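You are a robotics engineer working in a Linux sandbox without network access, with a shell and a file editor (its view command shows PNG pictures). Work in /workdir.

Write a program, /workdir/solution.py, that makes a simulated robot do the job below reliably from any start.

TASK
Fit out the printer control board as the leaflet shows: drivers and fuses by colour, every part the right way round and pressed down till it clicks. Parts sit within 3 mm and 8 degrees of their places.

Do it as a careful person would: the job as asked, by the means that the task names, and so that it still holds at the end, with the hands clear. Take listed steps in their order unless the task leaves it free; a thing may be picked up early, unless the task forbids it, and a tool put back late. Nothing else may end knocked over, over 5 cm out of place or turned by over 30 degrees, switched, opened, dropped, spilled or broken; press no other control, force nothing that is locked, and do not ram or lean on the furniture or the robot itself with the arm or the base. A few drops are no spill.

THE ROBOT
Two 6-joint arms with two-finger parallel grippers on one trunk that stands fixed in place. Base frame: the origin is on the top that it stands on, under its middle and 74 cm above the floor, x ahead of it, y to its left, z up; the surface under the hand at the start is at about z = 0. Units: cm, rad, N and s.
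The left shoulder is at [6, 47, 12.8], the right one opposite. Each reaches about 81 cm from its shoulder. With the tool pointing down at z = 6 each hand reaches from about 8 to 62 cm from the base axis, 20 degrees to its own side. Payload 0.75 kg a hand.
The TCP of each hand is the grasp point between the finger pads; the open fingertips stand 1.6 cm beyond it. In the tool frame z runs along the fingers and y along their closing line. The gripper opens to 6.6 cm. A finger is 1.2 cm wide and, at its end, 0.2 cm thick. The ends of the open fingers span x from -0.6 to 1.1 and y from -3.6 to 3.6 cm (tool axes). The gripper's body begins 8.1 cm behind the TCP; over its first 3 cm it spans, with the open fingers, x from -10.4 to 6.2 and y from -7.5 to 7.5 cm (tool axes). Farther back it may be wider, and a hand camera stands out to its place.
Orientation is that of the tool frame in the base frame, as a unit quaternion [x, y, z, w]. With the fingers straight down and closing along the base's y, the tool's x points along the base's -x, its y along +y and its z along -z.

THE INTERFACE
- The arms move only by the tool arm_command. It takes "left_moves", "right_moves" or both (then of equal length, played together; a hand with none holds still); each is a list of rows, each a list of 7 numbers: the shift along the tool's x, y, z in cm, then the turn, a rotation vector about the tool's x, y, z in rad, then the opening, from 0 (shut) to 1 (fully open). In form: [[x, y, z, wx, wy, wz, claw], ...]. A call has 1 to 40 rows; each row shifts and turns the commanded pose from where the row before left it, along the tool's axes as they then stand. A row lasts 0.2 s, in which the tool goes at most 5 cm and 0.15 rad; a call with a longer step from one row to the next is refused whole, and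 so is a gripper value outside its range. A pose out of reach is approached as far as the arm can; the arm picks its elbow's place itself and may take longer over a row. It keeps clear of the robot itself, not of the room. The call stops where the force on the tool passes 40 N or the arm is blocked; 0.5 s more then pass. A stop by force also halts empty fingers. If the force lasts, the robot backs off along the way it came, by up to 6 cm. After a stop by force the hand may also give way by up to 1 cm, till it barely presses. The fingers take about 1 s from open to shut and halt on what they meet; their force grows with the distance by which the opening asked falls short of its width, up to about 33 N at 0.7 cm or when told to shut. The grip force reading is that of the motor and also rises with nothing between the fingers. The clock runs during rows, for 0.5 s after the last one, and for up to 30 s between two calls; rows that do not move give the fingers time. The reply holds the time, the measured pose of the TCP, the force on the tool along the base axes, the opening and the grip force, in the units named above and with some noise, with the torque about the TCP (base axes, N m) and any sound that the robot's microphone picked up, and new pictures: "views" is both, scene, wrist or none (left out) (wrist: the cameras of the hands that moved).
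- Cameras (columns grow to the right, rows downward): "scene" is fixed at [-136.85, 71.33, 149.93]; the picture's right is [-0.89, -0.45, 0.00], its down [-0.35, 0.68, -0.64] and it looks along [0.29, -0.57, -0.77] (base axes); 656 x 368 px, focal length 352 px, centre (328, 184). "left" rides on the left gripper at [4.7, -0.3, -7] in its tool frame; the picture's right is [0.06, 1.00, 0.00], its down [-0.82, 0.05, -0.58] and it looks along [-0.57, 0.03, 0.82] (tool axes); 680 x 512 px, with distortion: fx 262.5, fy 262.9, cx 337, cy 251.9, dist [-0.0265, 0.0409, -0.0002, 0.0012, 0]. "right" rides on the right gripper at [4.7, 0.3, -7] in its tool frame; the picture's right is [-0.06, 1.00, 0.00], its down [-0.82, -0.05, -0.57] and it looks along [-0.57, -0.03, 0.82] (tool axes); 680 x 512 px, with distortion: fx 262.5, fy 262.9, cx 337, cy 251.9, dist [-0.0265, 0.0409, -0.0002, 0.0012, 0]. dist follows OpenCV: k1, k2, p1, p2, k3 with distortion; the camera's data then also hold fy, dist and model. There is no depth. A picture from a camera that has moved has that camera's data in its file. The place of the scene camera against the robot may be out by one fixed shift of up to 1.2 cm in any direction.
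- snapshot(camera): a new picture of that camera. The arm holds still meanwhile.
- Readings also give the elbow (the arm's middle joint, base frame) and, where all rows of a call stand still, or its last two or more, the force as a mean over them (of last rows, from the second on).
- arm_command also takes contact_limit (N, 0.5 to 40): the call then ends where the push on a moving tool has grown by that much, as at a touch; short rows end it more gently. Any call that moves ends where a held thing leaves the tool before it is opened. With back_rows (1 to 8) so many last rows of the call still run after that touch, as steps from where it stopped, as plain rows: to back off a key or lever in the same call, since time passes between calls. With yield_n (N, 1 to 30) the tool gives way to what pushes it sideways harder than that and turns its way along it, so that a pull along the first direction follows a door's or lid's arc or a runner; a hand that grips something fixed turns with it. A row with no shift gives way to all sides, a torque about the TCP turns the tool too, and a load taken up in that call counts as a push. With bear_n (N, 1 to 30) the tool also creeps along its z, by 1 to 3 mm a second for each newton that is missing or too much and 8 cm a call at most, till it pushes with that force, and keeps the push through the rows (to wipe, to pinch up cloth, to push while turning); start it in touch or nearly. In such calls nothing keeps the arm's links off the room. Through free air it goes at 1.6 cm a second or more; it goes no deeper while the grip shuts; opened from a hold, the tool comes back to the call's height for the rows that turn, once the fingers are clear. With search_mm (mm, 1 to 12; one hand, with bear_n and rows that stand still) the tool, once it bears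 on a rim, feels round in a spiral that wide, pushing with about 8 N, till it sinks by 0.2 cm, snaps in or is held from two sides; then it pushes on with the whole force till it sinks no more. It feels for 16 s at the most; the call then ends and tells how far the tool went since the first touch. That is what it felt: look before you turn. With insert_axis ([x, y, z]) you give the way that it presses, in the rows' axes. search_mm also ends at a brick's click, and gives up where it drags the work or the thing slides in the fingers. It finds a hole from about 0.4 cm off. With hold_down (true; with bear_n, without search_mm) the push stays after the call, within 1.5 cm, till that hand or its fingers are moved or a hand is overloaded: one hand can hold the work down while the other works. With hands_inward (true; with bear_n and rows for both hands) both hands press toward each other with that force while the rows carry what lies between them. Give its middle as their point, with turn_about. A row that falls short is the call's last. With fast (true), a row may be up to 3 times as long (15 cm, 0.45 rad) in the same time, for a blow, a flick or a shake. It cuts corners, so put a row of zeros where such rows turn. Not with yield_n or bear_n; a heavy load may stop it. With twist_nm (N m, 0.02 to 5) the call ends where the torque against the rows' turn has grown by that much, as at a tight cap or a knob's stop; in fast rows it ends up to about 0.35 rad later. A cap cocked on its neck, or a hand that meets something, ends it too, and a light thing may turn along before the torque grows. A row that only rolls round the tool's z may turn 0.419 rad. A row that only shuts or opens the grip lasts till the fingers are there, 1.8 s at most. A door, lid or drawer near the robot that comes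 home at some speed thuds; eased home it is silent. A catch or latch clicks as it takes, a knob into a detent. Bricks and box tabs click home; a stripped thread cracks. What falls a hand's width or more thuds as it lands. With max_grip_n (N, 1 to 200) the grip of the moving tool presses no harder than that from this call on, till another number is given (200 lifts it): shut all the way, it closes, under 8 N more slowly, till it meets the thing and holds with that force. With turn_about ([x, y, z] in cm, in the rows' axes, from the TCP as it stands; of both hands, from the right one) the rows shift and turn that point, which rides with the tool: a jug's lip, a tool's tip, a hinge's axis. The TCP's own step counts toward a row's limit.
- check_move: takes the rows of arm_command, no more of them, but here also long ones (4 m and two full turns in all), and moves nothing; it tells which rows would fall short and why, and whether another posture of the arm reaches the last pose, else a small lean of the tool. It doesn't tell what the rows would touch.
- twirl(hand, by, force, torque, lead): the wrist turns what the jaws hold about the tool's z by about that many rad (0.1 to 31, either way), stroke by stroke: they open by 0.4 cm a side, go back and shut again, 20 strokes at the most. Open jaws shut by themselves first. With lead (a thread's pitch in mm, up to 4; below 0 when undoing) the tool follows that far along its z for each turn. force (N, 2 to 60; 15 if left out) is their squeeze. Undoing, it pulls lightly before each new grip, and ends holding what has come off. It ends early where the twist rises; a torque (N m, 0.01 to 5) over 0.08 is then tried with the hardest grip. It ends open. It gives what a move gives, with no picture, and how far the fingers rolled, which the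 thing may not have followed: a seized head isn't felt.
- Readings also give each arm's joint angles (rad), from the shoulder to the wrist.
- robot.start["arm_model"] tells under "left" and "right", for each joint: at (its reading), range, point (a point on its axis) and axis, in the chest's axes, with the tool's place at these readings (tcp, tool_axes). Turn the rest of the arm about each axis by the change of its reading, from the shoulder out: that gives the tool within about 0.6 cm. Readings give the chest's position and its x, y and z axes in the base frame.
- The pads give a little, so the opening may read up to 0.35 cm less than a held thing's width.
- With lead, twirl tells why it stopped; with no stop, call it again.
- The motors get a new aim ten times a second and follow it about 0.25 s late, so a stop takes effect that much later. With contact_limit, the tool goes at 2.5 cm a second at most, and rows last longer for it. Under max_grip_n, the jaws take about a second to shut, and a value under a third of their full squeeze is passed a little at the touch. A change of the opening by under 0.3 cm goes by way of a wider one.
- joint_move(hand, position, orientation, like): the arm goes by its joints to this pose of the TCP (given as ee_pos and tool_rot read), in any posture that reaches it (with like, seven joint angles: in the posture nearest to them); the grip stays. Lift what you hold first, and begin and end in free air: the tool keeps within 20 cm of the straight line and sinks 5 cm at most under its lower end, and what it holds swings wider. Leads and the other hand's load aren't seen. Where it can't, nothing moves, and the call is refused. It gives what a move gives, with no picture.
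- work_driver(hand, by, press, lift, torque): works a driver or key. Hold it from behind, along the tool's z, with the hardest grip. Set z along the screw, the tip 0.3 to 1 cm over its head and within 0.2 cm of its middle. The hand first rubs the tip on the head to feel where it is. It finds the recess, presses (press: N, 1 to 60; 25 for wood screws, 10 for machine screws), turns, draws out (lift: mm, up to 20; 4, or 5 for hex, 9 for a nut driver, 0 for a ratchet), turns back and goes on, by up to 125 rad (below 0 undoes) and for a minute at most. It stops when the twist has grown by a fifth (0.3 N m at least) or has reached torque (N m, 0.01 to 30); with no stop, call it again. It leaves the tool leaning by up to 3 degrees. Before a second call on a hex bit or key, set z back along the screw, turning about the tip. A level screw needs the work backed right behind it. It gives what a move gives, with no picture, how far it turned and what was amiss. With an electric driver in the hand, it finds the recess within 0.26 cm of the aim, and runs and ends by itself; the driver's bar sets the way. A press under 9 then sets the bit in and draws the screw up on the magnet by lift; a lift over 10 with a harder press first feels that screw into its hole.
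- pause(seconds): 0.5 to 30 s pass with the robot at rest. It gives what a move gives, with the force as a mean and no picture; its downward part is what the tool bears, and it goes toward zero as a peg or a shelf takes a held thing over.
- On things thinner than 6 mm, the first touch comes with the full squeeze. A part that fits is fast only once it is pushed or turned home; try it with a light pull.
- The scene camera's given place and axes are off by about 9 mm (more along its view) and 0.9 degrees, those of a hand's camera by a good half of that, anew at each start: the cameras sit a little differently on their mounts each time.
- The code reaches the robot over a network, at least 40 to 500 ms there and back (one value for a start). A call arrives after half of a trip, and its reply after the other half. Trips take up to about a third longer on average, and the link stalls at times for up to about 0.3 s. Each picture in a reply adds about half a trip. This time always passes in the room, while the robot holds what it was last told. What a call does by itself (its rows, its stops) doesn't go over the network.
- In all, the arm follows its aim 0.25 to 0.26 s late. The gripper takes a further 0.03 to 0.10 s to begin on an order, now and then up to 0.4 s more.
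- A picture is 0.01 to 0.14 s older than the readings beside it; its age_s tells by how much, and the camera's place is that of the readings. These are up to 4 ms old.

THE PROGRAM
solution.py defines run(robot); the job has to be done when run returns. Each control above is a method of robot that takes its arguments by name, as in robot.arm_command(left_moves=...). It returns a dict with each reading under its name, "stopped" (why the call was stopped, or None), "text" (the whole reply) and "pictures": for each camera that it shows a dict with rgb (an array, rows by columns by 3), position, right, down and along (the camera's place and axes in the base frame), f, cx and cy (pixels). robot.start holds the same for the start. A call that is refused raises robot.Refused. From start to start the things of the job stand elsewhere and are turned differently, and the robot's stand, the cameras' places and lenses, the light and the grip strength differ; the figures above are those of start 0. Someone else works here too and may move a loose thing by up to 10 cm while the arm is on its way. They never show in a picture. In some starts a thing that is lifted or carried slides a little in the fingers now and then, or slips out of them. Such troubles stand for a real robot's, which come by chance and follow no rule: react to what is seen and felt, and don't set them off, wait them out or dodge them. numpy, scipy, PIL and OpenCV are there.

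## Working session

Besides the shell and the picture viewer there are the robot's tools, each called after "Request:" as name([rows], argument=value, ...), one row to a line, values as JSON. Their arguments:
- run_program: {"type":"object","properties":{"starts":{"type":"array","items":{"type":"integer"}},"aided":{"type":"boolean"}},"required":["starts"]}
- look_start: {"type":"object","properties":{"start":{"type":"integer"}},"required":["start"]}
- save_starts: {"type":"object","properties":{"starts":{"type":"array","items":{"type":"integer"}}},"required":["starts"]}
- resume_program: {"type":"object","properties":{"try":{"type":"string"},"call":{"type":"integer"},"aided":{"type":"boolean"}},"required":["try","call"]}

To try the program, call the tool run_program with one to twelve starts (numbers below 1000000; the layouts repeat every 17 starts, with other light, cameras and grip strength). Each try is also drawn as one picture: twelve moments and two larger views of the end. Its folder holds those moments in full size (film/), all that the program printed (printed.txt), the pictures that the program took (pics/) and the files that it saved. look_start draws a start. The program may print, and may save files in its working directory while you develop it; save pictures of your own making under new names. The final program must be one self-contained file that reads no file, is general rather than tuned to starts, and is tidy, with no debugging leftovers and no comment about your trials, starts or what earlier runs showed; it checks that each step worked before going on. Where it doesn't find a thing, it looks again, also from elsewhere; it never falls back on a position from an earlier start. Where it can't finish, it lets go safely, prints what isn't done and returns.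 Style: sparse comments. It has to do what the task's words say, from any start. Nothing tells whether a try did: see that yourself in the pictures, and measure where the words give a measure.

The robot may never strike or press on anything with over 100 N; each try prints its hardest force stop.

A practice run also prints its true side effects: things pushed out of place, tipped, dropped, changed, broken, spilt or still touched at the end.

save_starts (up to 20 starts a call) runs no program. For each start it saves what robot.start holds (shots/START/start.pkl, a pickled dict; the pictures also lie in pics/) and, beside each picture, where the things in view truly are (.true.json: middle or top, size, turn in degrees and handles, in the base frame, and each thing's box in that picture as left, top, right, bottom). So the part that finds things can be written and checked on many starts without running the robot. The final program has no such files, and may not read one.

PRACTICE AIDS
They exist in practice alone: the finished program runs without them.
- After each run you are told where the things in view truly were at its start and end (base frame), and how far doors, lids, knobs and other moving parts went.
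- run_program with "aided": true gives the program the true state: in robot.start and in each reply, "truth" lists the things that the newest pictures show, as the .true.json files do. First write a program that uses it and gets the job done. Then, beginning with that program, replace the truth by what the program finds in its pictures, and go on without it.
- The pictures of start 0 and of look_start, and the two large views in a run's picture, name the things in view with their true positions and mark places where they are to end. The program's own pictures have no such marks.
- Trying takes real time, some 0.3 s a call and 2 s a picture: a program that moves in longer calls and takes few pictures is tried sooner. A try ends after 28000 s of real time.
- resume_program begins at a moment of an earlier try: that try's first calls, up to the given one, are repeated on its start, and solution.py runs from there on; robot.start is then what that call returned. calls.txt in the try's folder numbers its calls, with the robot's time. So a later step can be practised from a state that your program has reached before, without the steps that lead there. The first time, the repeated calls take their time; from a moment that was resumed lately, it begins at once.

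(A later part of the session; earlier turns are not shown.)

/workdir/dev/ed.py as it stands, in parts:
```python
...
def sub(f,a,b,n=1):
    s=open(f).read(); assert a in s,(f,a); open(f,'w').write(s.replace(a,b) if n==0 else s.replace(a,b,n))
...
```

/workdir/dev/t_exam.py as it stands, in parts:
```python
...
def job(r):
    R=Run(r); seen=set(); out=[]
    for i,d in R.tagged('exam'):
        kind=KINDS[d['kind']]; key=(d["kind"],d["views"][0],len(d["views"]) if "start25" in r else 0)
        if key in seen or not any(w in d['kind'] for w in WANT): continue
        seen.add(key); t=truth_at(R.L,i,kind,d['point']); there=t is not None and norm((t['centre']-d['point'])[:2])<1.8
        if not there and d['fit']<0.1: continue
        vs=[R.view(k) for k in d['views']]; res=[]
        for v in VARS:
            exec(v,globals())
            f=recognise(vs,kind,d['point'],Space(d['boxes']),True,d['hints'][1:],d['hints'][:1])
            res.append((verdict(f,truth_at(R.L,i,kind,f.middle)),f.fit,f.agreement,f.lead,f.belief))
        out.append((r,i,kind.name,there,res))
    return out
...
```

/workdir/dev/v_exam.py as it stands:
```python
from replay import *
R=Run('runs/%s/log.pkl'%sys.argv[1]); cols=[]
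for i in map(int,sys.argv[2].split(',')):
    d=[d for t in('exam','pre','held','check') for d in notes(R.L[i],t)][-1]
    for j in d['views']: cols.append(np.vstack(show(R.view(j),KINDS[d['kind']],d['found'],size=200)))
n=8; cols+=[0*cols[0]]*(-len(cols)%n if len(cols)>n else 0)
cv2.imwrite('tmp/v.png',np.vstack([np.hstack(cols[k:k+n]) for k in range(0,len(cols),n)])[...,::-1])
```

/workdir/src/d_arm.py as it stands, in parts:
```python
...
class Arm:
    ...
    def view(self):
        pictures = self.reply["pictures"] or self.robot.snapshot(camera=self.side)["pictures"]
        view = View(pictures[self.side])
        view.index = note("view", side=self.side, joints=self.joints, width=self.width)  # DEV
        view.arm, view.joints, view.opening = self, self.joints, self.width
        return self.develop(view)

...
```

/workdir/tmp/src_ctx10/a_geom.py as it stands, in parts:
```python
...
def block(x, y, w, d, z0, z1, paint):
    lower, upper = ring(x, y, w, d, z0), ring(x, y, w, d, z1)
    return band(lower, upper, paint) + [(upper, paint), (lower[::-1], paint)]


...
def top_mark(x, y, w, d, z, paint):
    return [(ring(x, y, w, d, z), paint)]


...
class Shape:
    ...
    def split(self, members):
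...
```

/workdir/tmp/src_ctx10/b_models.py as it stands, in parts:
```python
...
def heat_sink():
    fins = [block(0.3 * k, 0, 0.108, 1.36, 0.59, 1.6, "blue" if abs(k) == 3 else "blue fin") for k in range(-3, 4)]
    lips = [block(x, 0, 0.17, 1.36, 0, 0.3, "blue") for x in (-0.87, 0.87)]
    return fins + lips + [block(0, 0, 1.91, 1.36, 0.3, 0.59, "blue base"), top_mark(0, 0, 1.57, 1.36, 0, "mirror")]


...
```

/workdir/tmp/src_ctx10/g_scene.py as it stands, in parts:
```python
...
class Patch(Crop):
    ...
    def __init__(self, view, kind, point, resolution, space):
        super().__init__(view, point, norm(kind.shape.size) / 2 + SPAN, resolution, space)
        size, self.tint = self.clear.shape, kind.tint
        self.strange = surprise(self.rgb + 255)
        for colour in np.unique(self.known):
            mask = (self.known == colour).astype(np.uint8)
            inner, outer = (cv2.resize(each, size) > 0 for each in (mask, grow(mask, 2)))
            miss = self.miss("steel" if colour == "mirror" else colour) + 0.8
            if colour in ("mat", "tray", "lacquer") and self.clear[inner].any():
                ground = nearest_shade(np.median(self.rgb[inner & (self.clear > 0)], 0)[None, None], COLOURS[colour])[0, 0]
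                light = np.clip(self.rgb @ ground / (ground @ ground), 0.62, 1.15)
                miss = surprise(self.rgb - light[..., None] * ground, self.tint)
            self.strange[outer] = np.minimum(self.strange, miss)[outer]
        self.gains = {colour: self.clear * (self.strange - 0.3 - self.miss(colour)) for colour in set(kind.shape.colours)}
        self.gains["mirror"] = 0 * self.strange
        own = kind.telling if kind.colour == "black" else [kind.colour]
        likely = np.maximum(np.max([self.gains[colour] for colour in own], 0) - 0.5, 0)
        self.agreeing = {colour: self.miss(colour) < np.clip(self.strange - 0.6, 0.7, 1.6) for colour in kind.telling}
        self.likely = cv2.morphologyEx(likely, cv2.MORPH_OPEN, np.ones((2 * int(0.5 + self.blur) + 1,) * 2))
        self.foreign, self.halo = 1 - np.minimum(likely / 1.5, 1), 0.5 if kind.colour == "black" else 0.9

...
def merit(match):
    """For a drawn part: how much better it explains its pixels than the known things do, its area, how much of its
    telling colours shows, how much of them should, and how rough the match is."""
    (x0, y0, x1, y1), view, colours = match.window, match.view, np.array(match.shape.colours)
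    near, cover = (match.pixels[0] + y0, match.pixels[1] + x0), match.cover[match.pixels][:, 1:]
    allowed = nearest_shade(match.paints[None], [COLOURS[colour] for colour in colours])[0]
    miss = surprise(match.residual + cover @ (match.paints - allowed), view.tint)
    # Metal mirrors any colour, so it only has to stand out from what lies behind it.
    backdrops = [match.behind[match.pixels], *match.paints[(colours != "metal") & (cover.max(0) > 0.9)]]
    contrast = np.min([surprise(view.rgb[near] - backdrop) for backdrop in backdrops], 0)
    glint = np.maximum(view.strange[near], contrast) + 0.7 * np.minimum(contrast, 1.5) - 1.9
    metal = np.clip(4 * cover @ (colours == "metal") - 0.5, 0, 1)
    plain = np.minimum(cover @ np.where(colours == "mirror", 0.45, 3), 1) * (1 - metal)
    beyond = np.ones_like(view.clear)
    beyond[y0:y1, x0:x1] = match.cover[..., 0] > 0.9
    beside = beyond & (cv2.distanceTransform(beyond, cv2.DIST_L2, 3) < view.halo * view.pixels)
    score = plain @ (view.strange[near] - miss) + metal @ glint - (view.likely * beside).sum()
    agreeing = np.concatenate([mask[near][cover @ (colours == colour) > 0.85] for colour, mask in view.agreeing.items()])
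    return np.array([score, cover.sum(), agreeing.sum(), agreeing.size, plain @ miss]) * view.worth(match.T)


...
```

View /workdir/tmp/v.png

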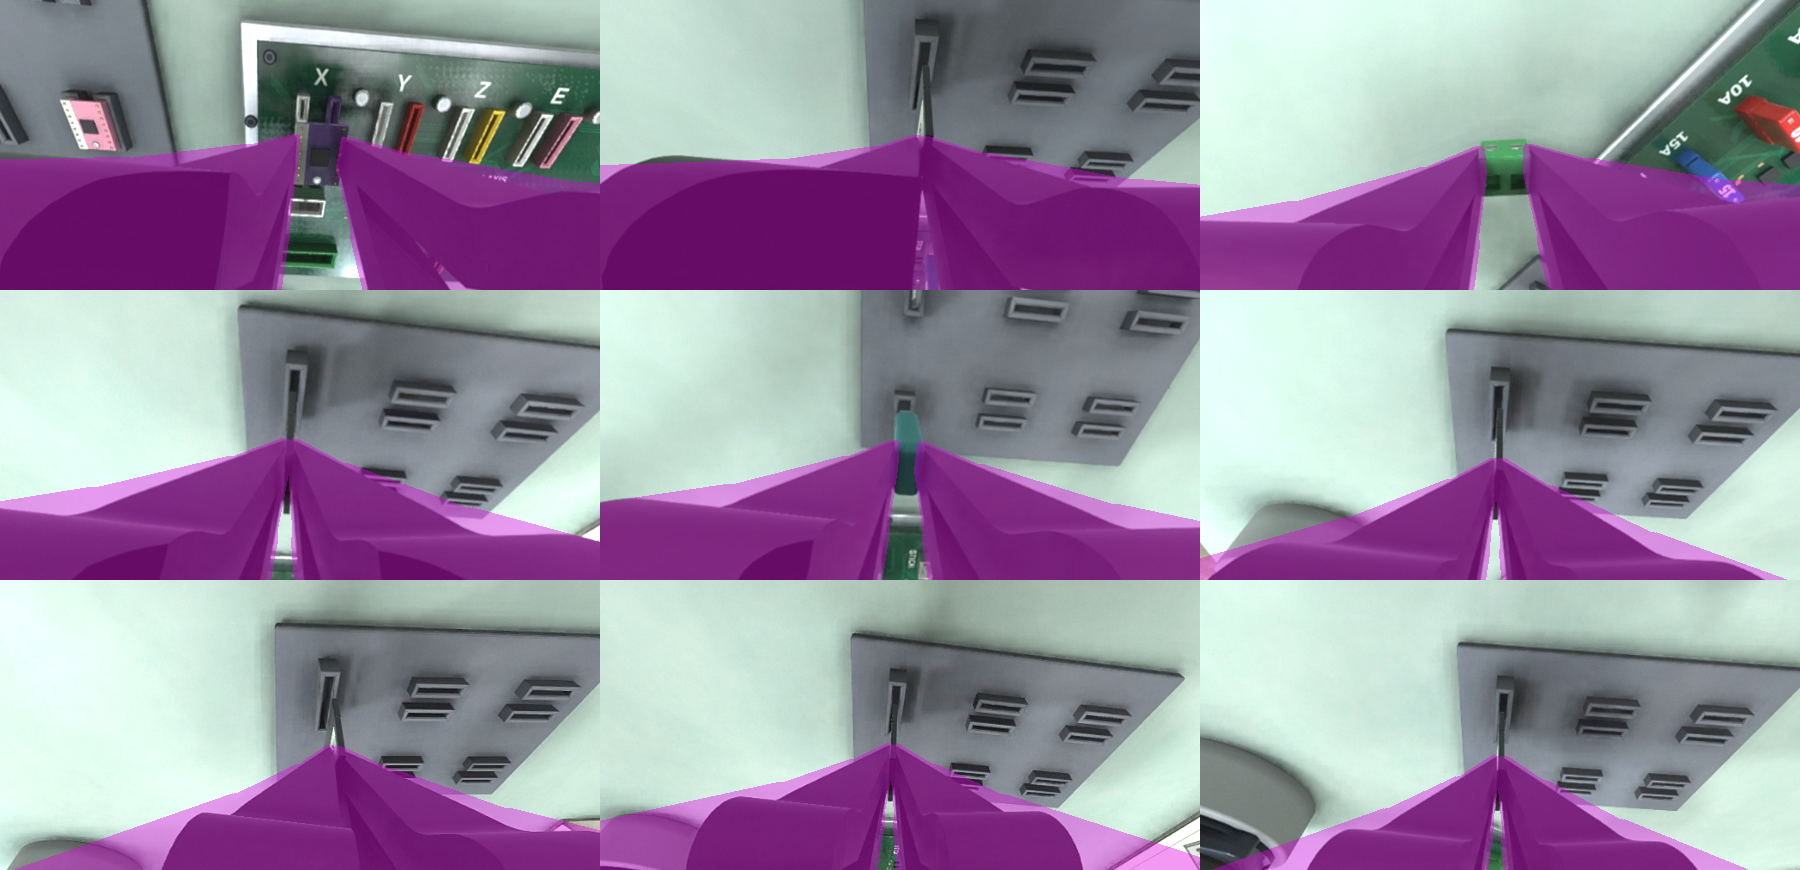

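```bash
cd /workdir && ./py dev/v_exam.py 033_start56 612,644,279 2>&1 | tail; grep -h "exam sink" runs/0[23]*/out.txt | grep -E "T(1[0-9][0-9]|[5-9][0-9]) " | awk '{print}' | cut -c1-150 | grep -E "B [23]" | sed 's/exam sink//' | head -40
```

```text
613  pink driver fit 1.65 a 0.77 d [-2.1 20.6 -8.4] 122 lead 1.88 B 2.77 at [34.7 2.3 1.0] t89 err [2.4 3.3 -0.3] T90 y28
613  pink driver fit 1.80 a 0.82 d [0.2 0.7 -0.5] 179 lead 0.68 B 2.66 at [34.8 2.4 0.9] t90 err [2.5 4.0 -0.8] T90 y101
536  pink driver fit 1.85 a 0.98 d [0.4 0.1 -1.7] 93 lead 2.75 B 2.98 at [34.3 -7.4 0.7] t90 err [-2.6 1.2 -0.4] T90 y1
553  pink driver fit 1.92 a 0.98 d [-0.3 -0.1 0.5] 0 lead 0.69 B 2.83 at [34.5 -7.5 0.7] t90 err [-3.8 0.9 -0.5] T90 y1
411  yellow driver fit 1.44 a 0.90 d [-0.1 -0.1 0.8] 52 lead 1.73 B 2.84 at [25.7 -2.8 2.2] t90 err [6.0 2.0 -0.2] T90 y1
428  yellow driver fit 1.76 a 0.99 d [0.6 -0.8 -0.8] 1 lead 0.91 B 2.94 at [14.0 -5.4 0.7] t90 err [5.4 2.2 0.0] T90 y-180
307  pink driver fit 2.03 a 0.98 d [-2.8 -0.6 2.4] 1 lead 1.88 B 2.98 at [45.4 -4.8 0.7] t90 err [1.0 -2.4 0.1] T90 y-0
322  pink driver fit 1.87 a 0.98 d [-0.1 -0.2 -1.0] 0 lead 0.80 B 2.88 at [17.7 -0.0 0.7] t90 err [2.5 -2.0 -0.3] T90 y0
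611  pink driver fit 1.81 a 0.98 d [0.4 -0.5 -0.2] 180 lead 0.15 B 2.56 at [37.4 0.6 0.7] t1 err [-0.9 5.0 -0.7] T180 y1
612  pink driver fit 1.85 a 0.99 d [0.0 0.1 -0.1] 0 lead 0.61 B 2.79 at [37.4 0.6 0.7] t1 err [-0.9 5.2 -0.7] T180 y-179
644  pink driver fit 1.99 a 0.97 d [-1.0 0.3 3.2] 1 lead 1.22 B 3.77 at [32.0 -5.4 3.4] t1 err [0.2 3.8 -0.2] T180 y-179
664  pink driver fit 1.78 a 0.96 d [0.9 -0.1 3.1] 14 lead 1.23 B 3.76 at [32.4 -5.4 3.4] t1 err [-1.7 4.7 -0.5] T173 y-0
697  pink driver fit 1.87 a 0.98 d [0.8 0.1 3.4] 1 lead 1.36 B 3.78 at [32.2 -5.4 3.4] t0 err [1.1 4.6 0.0] T180 y1
715  pink driver fit 1.78 a 0.98 d [0.4 2.6 1.9] 8 lead 1.34 B 3.78 at [32.2 -5.2 3.4] t0 err [0.8 4.8 -0.3] T180 y-179
748  pink driver fit 1.57 a 0.97 d [1.5 0.6 0.9] 0 lead 0.23 B 3.38 at [32.3 -5.4 3.2] t0 err [-0.3 5.1 -2.5] T180 y0
749  pink driver fit 1.79 a 0.98 d [0.2 -0.2 0.2] 0 lead 0.80 B 3.68 at [32.3 -5.4 3.2] t0 err [-0.1 4.9 -2.3] T180 y0
767  pink driver fit 1.90 a 0.97 d [-1.1 -0.1 0.4] 9 lead 1.07 B 3.77 at [32.1 -5.3 3.4] t1 err [0.6 4.6 0.2] T180 y-179
799  pink driver fit 1.88 a 0.99 d [1.3 0.4 3.5] 1 lead 1.41 B 3.79 at [32.3 -5.4 3.4] t0 err [0.6 4.9 0.1] T180 y1
831  pink driver fit 1.90 a 0.99 d [0.7 1.0 3.6] 1 lead 1.43 B 3.79 at [32.2 -5.3 3.4] t0 err [1.0 4.5 0.2] T180 y0
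436  pink driver fit 1.10 a 0.86 d [2.9 -1.8 -0.6] 91 lead 0.16 B 2.04 at [10.9 -13.1 -0.6] t178 err [-129.0 -101.0 -29.1] T90 y-25
464  pink driver fit 1.57 a 0.98 d [-1.0 3.3 -0.7] 90 lead 2.46 B 2.98 at [24.6 -3.2 2.5] t90 err [8.3 -2.4 1.6] T90 y1
229  purple driver fit 1.48 a 0.97 d [-0.5 -1.2 0.9] 1 lead 1.34 B 2.96 at [42.4 3.8 0.7] t89 err [-0.3 3.3 -0.2] T90 y-179
263  purple driver fit 1.86 a 0.98 d [-0.8 0.5 0.5] 1 lead 0.21 B 2.59 at [35.4 -0.1 0.7] t90 err [1.3 3.5 -0.2] T90 y-179
264  purple driver fit 1.75 a 0.99 d [-0.0 -0.1 0.2] 0 lead 0.34 B 2.66 at [35.4 -0.2 0.7] t90 err [1.2 3.4 0.1] T90 y-179
265  purple driver fit 1.88 a 0.99 d [0.0 -0.2 -0.1] 0 lead 0.38 B 2.68 at [35.4 -0.2 0.7] t90 err [1.2 3.2 0.0] T90 y-180
283  purple driver fit 1.72 a 0.98 d [-0.4 0.4 -1.8] 2 lead 0.99 B 2.97 at [12.7 0.0 0.7] t90 err [-0.2 0.5 -0.4] T90 y0
```

View /workdir/tmp/v.png

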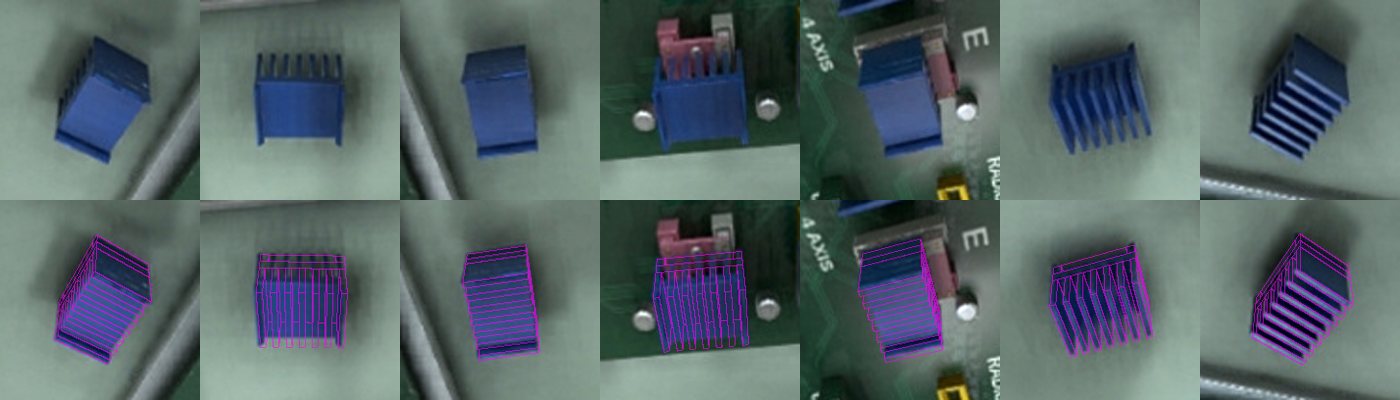

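```bash
cd /workdir && sed -n 1,72p src/b_models.py; sed -n 128,164p src/b_models.py; sed -n '/^class Shape/,$p' src/a_geom.py
```

```text
from a_geom import *

# ---------------------------------------------------------------- colours, with the mat scaled to MAT

MAT = np.array([140, 160, 150], np.float32)
# hue and its range in degrees, least and most saturation, least and most brightness
COLOURS = {
    "pink": (342, 7, 0.2, 0.55, 70, 280), "red": (2, 5, 0.33, 1, 45, 270), "orange": (25, 5, 0.55, 1, 70, 280),
    "brown": (26, 6, 0.2, 0.8, 35, 170), "yellow": (51, 5, 0.45, 1, 55, 280), "green": (132, 5, 0.35, 0.8, 55, 230),
    "teal": (180, 5, 0.42, 0.85, 45, 220), "blue": (218, 7, 0.38, 1, 35, 230), "purple": (262, 9, 0.3, 0.75, 45, 220),
    "gold": (42, 10, 0.3, 0.9, 40, 260), "white": (0, 180, 0, 0.08, 75, 290), "metal": (0, 180, 0, 0.14, 45, 290),
    "black": (0, 180, 0, 0.2, 0, 75), "grey": (215, 30, 0.04, 0.22, 20, 135), "hole": (0, 180, 0, 1, 0, 70),
    "copper": (40, 25, 0, 0.8, 10, 150), "tin": (45, 60, 0, 0.1, 70, 290), "steel": (0, 180, 0, 0.15, 20, 330),
    "mat": (152, 10, 0.1, 0.16, 100, 210), "tray": (211, 12, 0.08, 0.16, 65, 150), "lacquer": (148, 8, 0.1, 0.7, 40, 130),
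    "mirror": (0, 180, 0, 1, 0, 290),
}


def nearest_shade(rgb, limits):
    """For rows of pixels, the nearest colours within the limits of a named colour."""
    hue, spread, pale, deep, dark, light = np.array(limits, np.float32).T
    h, s, v = cv2.split(cv2.cvtColor(np.maximum(rgb, 0.01, dtype=np.float32), cv2.COLOR_RGB2HSV))
    off = (h - hue + 180) % 360 - 180
    kept = np.clip(off, -spread, spread)
    saturation = np.clip(s * np.cos((off - kept) * DEG), pale, deep)
    value = np.clip(v * (2 - s) / (2 - saturation), dark, light)
    return cv2.cvtColor(cv2.merge([(hue + kept) % 360, saturation, value]), cv2.COLOR_HSV2RGB)


def likeness(rgb, colour):
    miss = ((rgb - nearest_shade(rgb, COLOURS[colour])) ** 2).sum(2)
    high, low = rgb.max(2), rgb.min(2)
    if COLOURS[colour][2] < 0.1:
        return np.exp(-miss / 72)
    return np.exp(-miss / (2 * (2.5 + 0.06 * (high - low)) ** 2)) * np.clip((high - low - 10) / 12, 0, 1)


# ---------------------------------------------------------------- the board (x right, y back, z from the table)

PCB = 1.5
DRIVER_X = {"purple": -7.5, "red": -4.2, "yellow": -0.9, "pink": 2.4}
FUSE_X = {"brown": 0.6, "red": 3.1, "blue": 5.6}


def board_socket(x, y, w, d, height, paint, wall=0.18):
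    return socket(x, y, w, d, PCB, PCB + height, paint, wall)


SOCKETS = {
    **{f"{colour} driver": Shape([board_socket(x + dx, 3.4, 0.478, 2.255, 0.6, paint, 0.13)
                                  for dx, paint in ((-0.635, "white"), (0.635, colour))])
       for colour, x in DRIVER_X.items()},
    **{f"{colour} fuse": Shape([board_socket(x, -3.8, 0.61, 1.945, 0.66, colour, 0.165)])
       for colour, x in FUSE_X.items()},
    "radio": Shape([board_socket(7.2, 3.6, 1.41, 0.86, 0.6, "yellow")]),
    "wide plug": Shape([board_socket(-7.2, -4, 3.29, 1.18, 0.81, "green")]),
    "narrow plug": Shape([board_socket(-2.8, -4, 1.77, 1.17, 0.81, "green")]),
    "relay": Shape([board_socket(8.4, -3.6, 1.3, 1.8, 0.72, "orange", 0.19)]),
    "stick": Shape([board_socket(-7.6, -0.2, 1.66, 0.87, 1.02, "metal", 0.16)]),
    "card": Shape([board_socket(7.0, 0, 2.88, 0.62, 1.2, "metal", 0.16)]),
}
CHIPS = [Shape([block(-1, -0.3, 1.6, 1.6, PCB, PCB + 0.09, "black")])] + [
    Shape([block(x + dx, -0.85, 0.63, 0.69, PCB, PCB + 0.19, "black") for dx in (0, 1)]) for x in (-4.88, 2.93)]
CAPACITORS = Shape([block(x + 1.72, 4.5, 0.6, 0.6, PCB, PCB + 0.7, "mirror") for x in DRIVER_X.values()])
FITTINGS = [*SOCKETS.values(), *CHIPS, CAPACITORS]
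PLATE = Shape([block(0, 0, 22, 14, 0, 0.7, "mirror"), block(0, 0, 20, 12.4, 0.7, PCB, "lacquer")])

# ---------------------------------------------------------------- the parts, upright on z = 0 with the board's axes


def driver(colour):
    pins = [block(x, y, 0.07, 0.07, 0, 0.59, "gold") for x in (-0.635, 0.635) for y in np.linspace(-0.89, 0.89, 8)]
        self.marked_in_front = name.split()[-1] in ("plug", "stick", "card")
        self.turns = [frame(R=rot(turn * Z)) for turn in (0, np.pi)[:1 + reversible]]
        lo, hi = max(self.shape.boxes, key=lambda box: norm(box[1] - box[0]))
        self.lookalikes = [frame((np.eye(3) - R) @ (lo + hi) / 2, R) for R in Rotation.create_group("O").as_matrix()
                           if abs(abs(R @ (hi - lo)) - (hi - lo)).max() < 0.5]

    def turn_between(self, A, B):
        return np.arccos(np.clip(max(((A @ turn)[:3, :3] * B[:3, :3]).sum() for turn in self.turns) / 2 - 0.5, -1, 1))


KINDS = {kind.name: kind for kind in [
    *(Kind(f"{colour} driver", driver(colour), colour, 0.6) for colour in DRIVER_X),
    Kind("heat sink", heat_sink(), "blue", 0.3, True),
    Kind("radio", radio(), "black", 0.6),
    *(Kind(f"{colour} fuse", fuse(colour), colour, 0.65, True) for colour in FUSE_X),
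    Kind("wide plug", plug(4), "green", 0.8),
    Kind("narrow plug", plug(2), "green", 0.8),
    Kind("relay", relay(), "orange", 0.72, True),
    Kind("stick", stick(), "teal", 1.1),
    Kind("card", card(), "black", 1.2),
]}
RIVALS = {"brown fuse": "relay", "red fuse": "red driver", "blue fuse": "heat sink", "narrow plug": "wide plug", "radio": "card"}


def holder(width, slots):
    return Shape([block(0, 0, width, 15.6, 0, 0.6, "tray")] + [socket(*slot, 0.6, 0.6 + h, "grey", 0.2) for *slot, h in slots])


HOLDERS = [
    holder(10.4, [(x + dx, y, 0.68, 2.4, 0.6) for x in (-2.4, 2.4) for dx in (-0.635, 0.635) for y in (-0.4, 5)]
           + [(2.8, -5.6, 1.8, 1, 1.1), (-2.6, -5.6, 2.95, 0.75, 1.2)]),
    holder(11.2, [(x, -5.8, 0.68, 2.05, 0.65) for x in (-3.7, 0, 3.7)]
           + [(-2.6, -0.2, 3.35, 1.25, 0.8), (3.4, -0.2, 1.85, 1.25, 0.8), (-2.8, 5.2, 1.45, 0.95, 0.6),
              (3, 5.2, 1.35, 1.85, 0.72)]),
]
SLOTS = {"driver": [frame((x, y, 0.6)) for x in (-2.4, 2.4) for y in (-0.4, 5)], "stick": [frame((2.8, -5.6, 0.6))],
         "card": [frame((-2.6, -5.6, 0.6))]}
class Shape:
    """Solids made of painted quads; a paint's first word names its colour."""

    def __init__(self, solids):
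        self.solids = solids
        faces = [face for solid in solids for face in solid]
        self.quads = np.array([quad for quad, _ in faces])
        normals = np.cross(self.quads[:, 2] - self.quads[:, 0], self.quads[:, 3] - self.quads[:, 1])
        self.normals = normals / norm(normals, axis=1, keepdims=True)
        self.offsets = (self.normals * self.quads[:, 0]).sum(1)
        sides = (np.hstack([self.normals, -self.normals]) * ((1, 1.01, 0.9) * 2)).argmax(1)
        keys = [(paint, side) for (_, paint), side in zip(faces, sides)]
        groups = list(dict.fromkeys(keys))
        self.group = np.array([0] + [groups.index(key) + 1 for key in keys], np.uint8)
        self.colours = [key[0].split()[0] for key in groups]
        self.alike = np.equal.outer(self.colours, self.colours).astype(np.float32)
        points = [np.vstack([quad for quad, _ in solid]) for solid in solids]
        self.boxes = np.array([[p.min(0), p.max(0)] for p in points])
        self.lo, self.hi = self.boxes[:, 0].min(0), self.boxes[:, 1].max(0)
        self.size, self.middle = self.hi - self.lo, (self.lo + self.hi) / 2
        self.corners = self.lo + CORNERS * self.size
        self.vertices = np.unique(np.vstack(points).round(3), axis=0)
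        self.first = np.cumsum([0] + [len(solid) for solid in solids])
        self.tree = self.split(np.arange(len(solids)))

    def moved(self, T):
        return Shape([[(carry(T, quad), paint) for quad, paint in solid] for solid in self.solids])

    def placed(self, T):
        return [(T, *box, solid[-1][1].split()[0]) for box, solid in zip(self.boxes, self.solids)]

    def split(self, members):
        for axis in (2, 0, 1):
            lo, hi = self.boxes[members, :, axis].T
            for level in np.unique(hi)[:-1]:
                under = hi <= level
                if (lo[~under] >= level - 1e-6).all():
                    return axis, level, self.split(members[under]), self.split(members[~under])
        return [face for m in members for face in range(self.first[m], self.first[m + 1])]

    def back_to_front(self, eye, node):
        if isinstance(node, list):
            return node
        axis, level, under, over = node
        far, near = (under, over) if eye[axis] > level else (over, under)
        return self.back_to_front(eye, far) + self.back_to_front(eye, near)

    def draw(self, view, T, window, fine):
        """Face numbers (0 for none) in a window of the picture, with `fine` samples per pixel."""
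        x0, y0, x1, y1 = window
        eye = -T[:3, 3] @ T[:3, :3]
        facing = self.normals @ eye > self.offsets
        quads = np.rint(16 * ((view.project(carry(T, self.quads)) - (x0, y0) + 0.5) * fine - 0.5)).astype(np.int32)
        faces = np.zeros(((y1 - y0) * fine, (x1 - x0) * fine), np.uint8)
        for face in self.back_to_front(eye, self.tree):
            if facing[face]:
                cv2.fillConvexPoly(faces, quads[face], face + 1, cv2.LINE_8, 4)
        return faces
```

```bash
cd /workdir && sed -i "s#R=Run(r); seen#R=Run('/workdir/runs/%s/slim.pkl'%r); seen#" dev/t_exam.py && time ./py dev/t_exam.py 033 sink "KINDS['heat sink'].shape=Shape(heat_sink())" "KINDS['heat sink'].shape=Shape(heat_sink()[:-1])" | cut -c1-700
```

```text
heat sink    v0 ok 81/91 B [2.6 2.7 2.8 2.8] fit [0.8 0.8 1.1] lead [0.2 0.7 0.8] med [1.8 1.  3.2 3. ] BAD 33t56:587 far B0.1 L0.2 33t56:611 tilt B2.6 L0.1 33t56:644 tilt B3.8 L1.2 33t56:664 tilt B3.8 L1.2 33t56:697 tilt B3.8 L1.4 33t56:715 tilt B3.8 L1.3 33t56:748 tilt B3.3 L0.2 33t56:767 tilt B3.8 L1.1 33t56:799 tilt B3.8 L1.4 33t56:831 tilt B3.8 L1.4 | false 57:302/3.8 55:158/3.7 55:278/2.0 53:411/1.5 59:435/1.4
heat sink    v1 ok 82/91 B [2.5 2.7 2.7 2.8] fit [0.8 0.8 1. ] lead [0.  0.3 0.6] med [1.8 1.  2.8 3. ] BAD 33t56:587 far B0.0 L0.0 33t56:644 tilt B3.8 L1.3 33t56:664 tilt B3.7 L0.9 33t56:697 tilt B3.8 L1.2 33t56:715 tilt B3.8 L1.2 33t56:748 tilt B3.3 L0.1 33t56:767 tilt B3.8 L1.3 33t56:799 tilt B3.8 L1.3 33t56:831 tilt B3.8 L1.3 | false 57:302/3.8 55:158/3.7 55:278/1.9 53:411/1.5 59:435/1.5
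real	1m12.008s
user	2m18.529s
sys	0m0.340s
```

```bash
cd /workdir && cp -r src tmp/src_ctx11 && cat > tmp/e1.py <<'E'
from ed import *
sub('/workdir/src/b_models.py','''[block(0, 0, 1.91, 1.36, 0.3, 0.59, "blue base"), top_mark(0, 0, 1.57, 1.36, 0, "mirror")]''','''[block(0, 0, 1.91, 1.36, 0.3, 0.59, "blue base")]''')
sub('/workdir/src/b_models.py','''        self.marked_in_front = name.split()[-1] in ("plug", "stick", "card")
''','''        self.marked_in_front, self.ribbed = name.split()[-1] in ("plug", "stick", "card"), name == "heat sink"
''')
sub('/workdir/src/g_scene.py','''        size, self.tint = self.clear.shape, kind.tint
''','''        size, self.tint, self.ribbed = self.clear.shape, kind.tint, kind.ribbed
''')
sub('/workdir/src/g_scene.py','''    agreeing = np.concatenate([mask[near]''','''    if view.ribbed:
        # Ribs fit a smooth face too, so edges that do not show count against them.
        faint = np.exp(-((match.paints[:, None] - match.paints) ** 2).sum(2) / FAINT) - np.eye(len(colours))
        score -= RIBS * (cover @ faint * cover).sum()
    agreeing = np.concatenate([mask[near]''')
E
./py tmp/e1.py; time ./py dev/t_exam.py 033,030 sink "g_scene.FAINT=600;g_scene.RIBS=2" "g_scene.FAINT=300;g_scene.RIBS=4" | cut -c1-700
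```

```text
heat sink    v0 ok 137/148 B [2.2 2.5 2.6 2.7] fit [0.7 0.8 0.8] lead [0.3 0.5 0.5] med [1.8 1.  2.6 3. ] BAD 30t45:518 tilt B1.7 L0.3 30t45:543 far B2.3 L0.5 30t48:275 tilt B2.5 L0.8 33t56:587 far B0.0 L0.0 33t56:644 tilt B3.5 L0.5 33t56:664 tilt B3.3 L0.1 33t56:697 tilt B3.5 L0.4 33t56:715 tilt B3.5 L0.4 33t56:767 tilt B3.5 L0.5 33t56:799 tilt B3.5 L0.4 33t56:831 tilt B3.5 L0.4 | false 57:302/3.8 55:158/3.7 55:278/1.5 59:435/1.4
heat sink    v1 ok 139/148 B [2.1 2.5 2.5 2.5] fit [0.7 0.7 0.8] lead [0.1 0.1 0.2] med [1.8 1.  2.6 3. ] BAD 30t45:365 tilt B2.0 L0.0 30t45:518 tilt B1.8 L0.5 30t45:543 far B2.0 L0.2 30t48:275 tilt B2.5 L0.8 33t56:587 far B0.0 L0.0 33t56:697 tilt B3.3 L0.2 33t56:715 tilt B3.2 L0.3 33t56:799 tilt B3.3 L0.3 33t56:831 tilt B3.2 L0.1 | false 57:302/3.8 55:158/3.7 55:278/2.2 59:435/1.5
real	2m0.248s
user	3m56.396s
sys	0m0.667s
```

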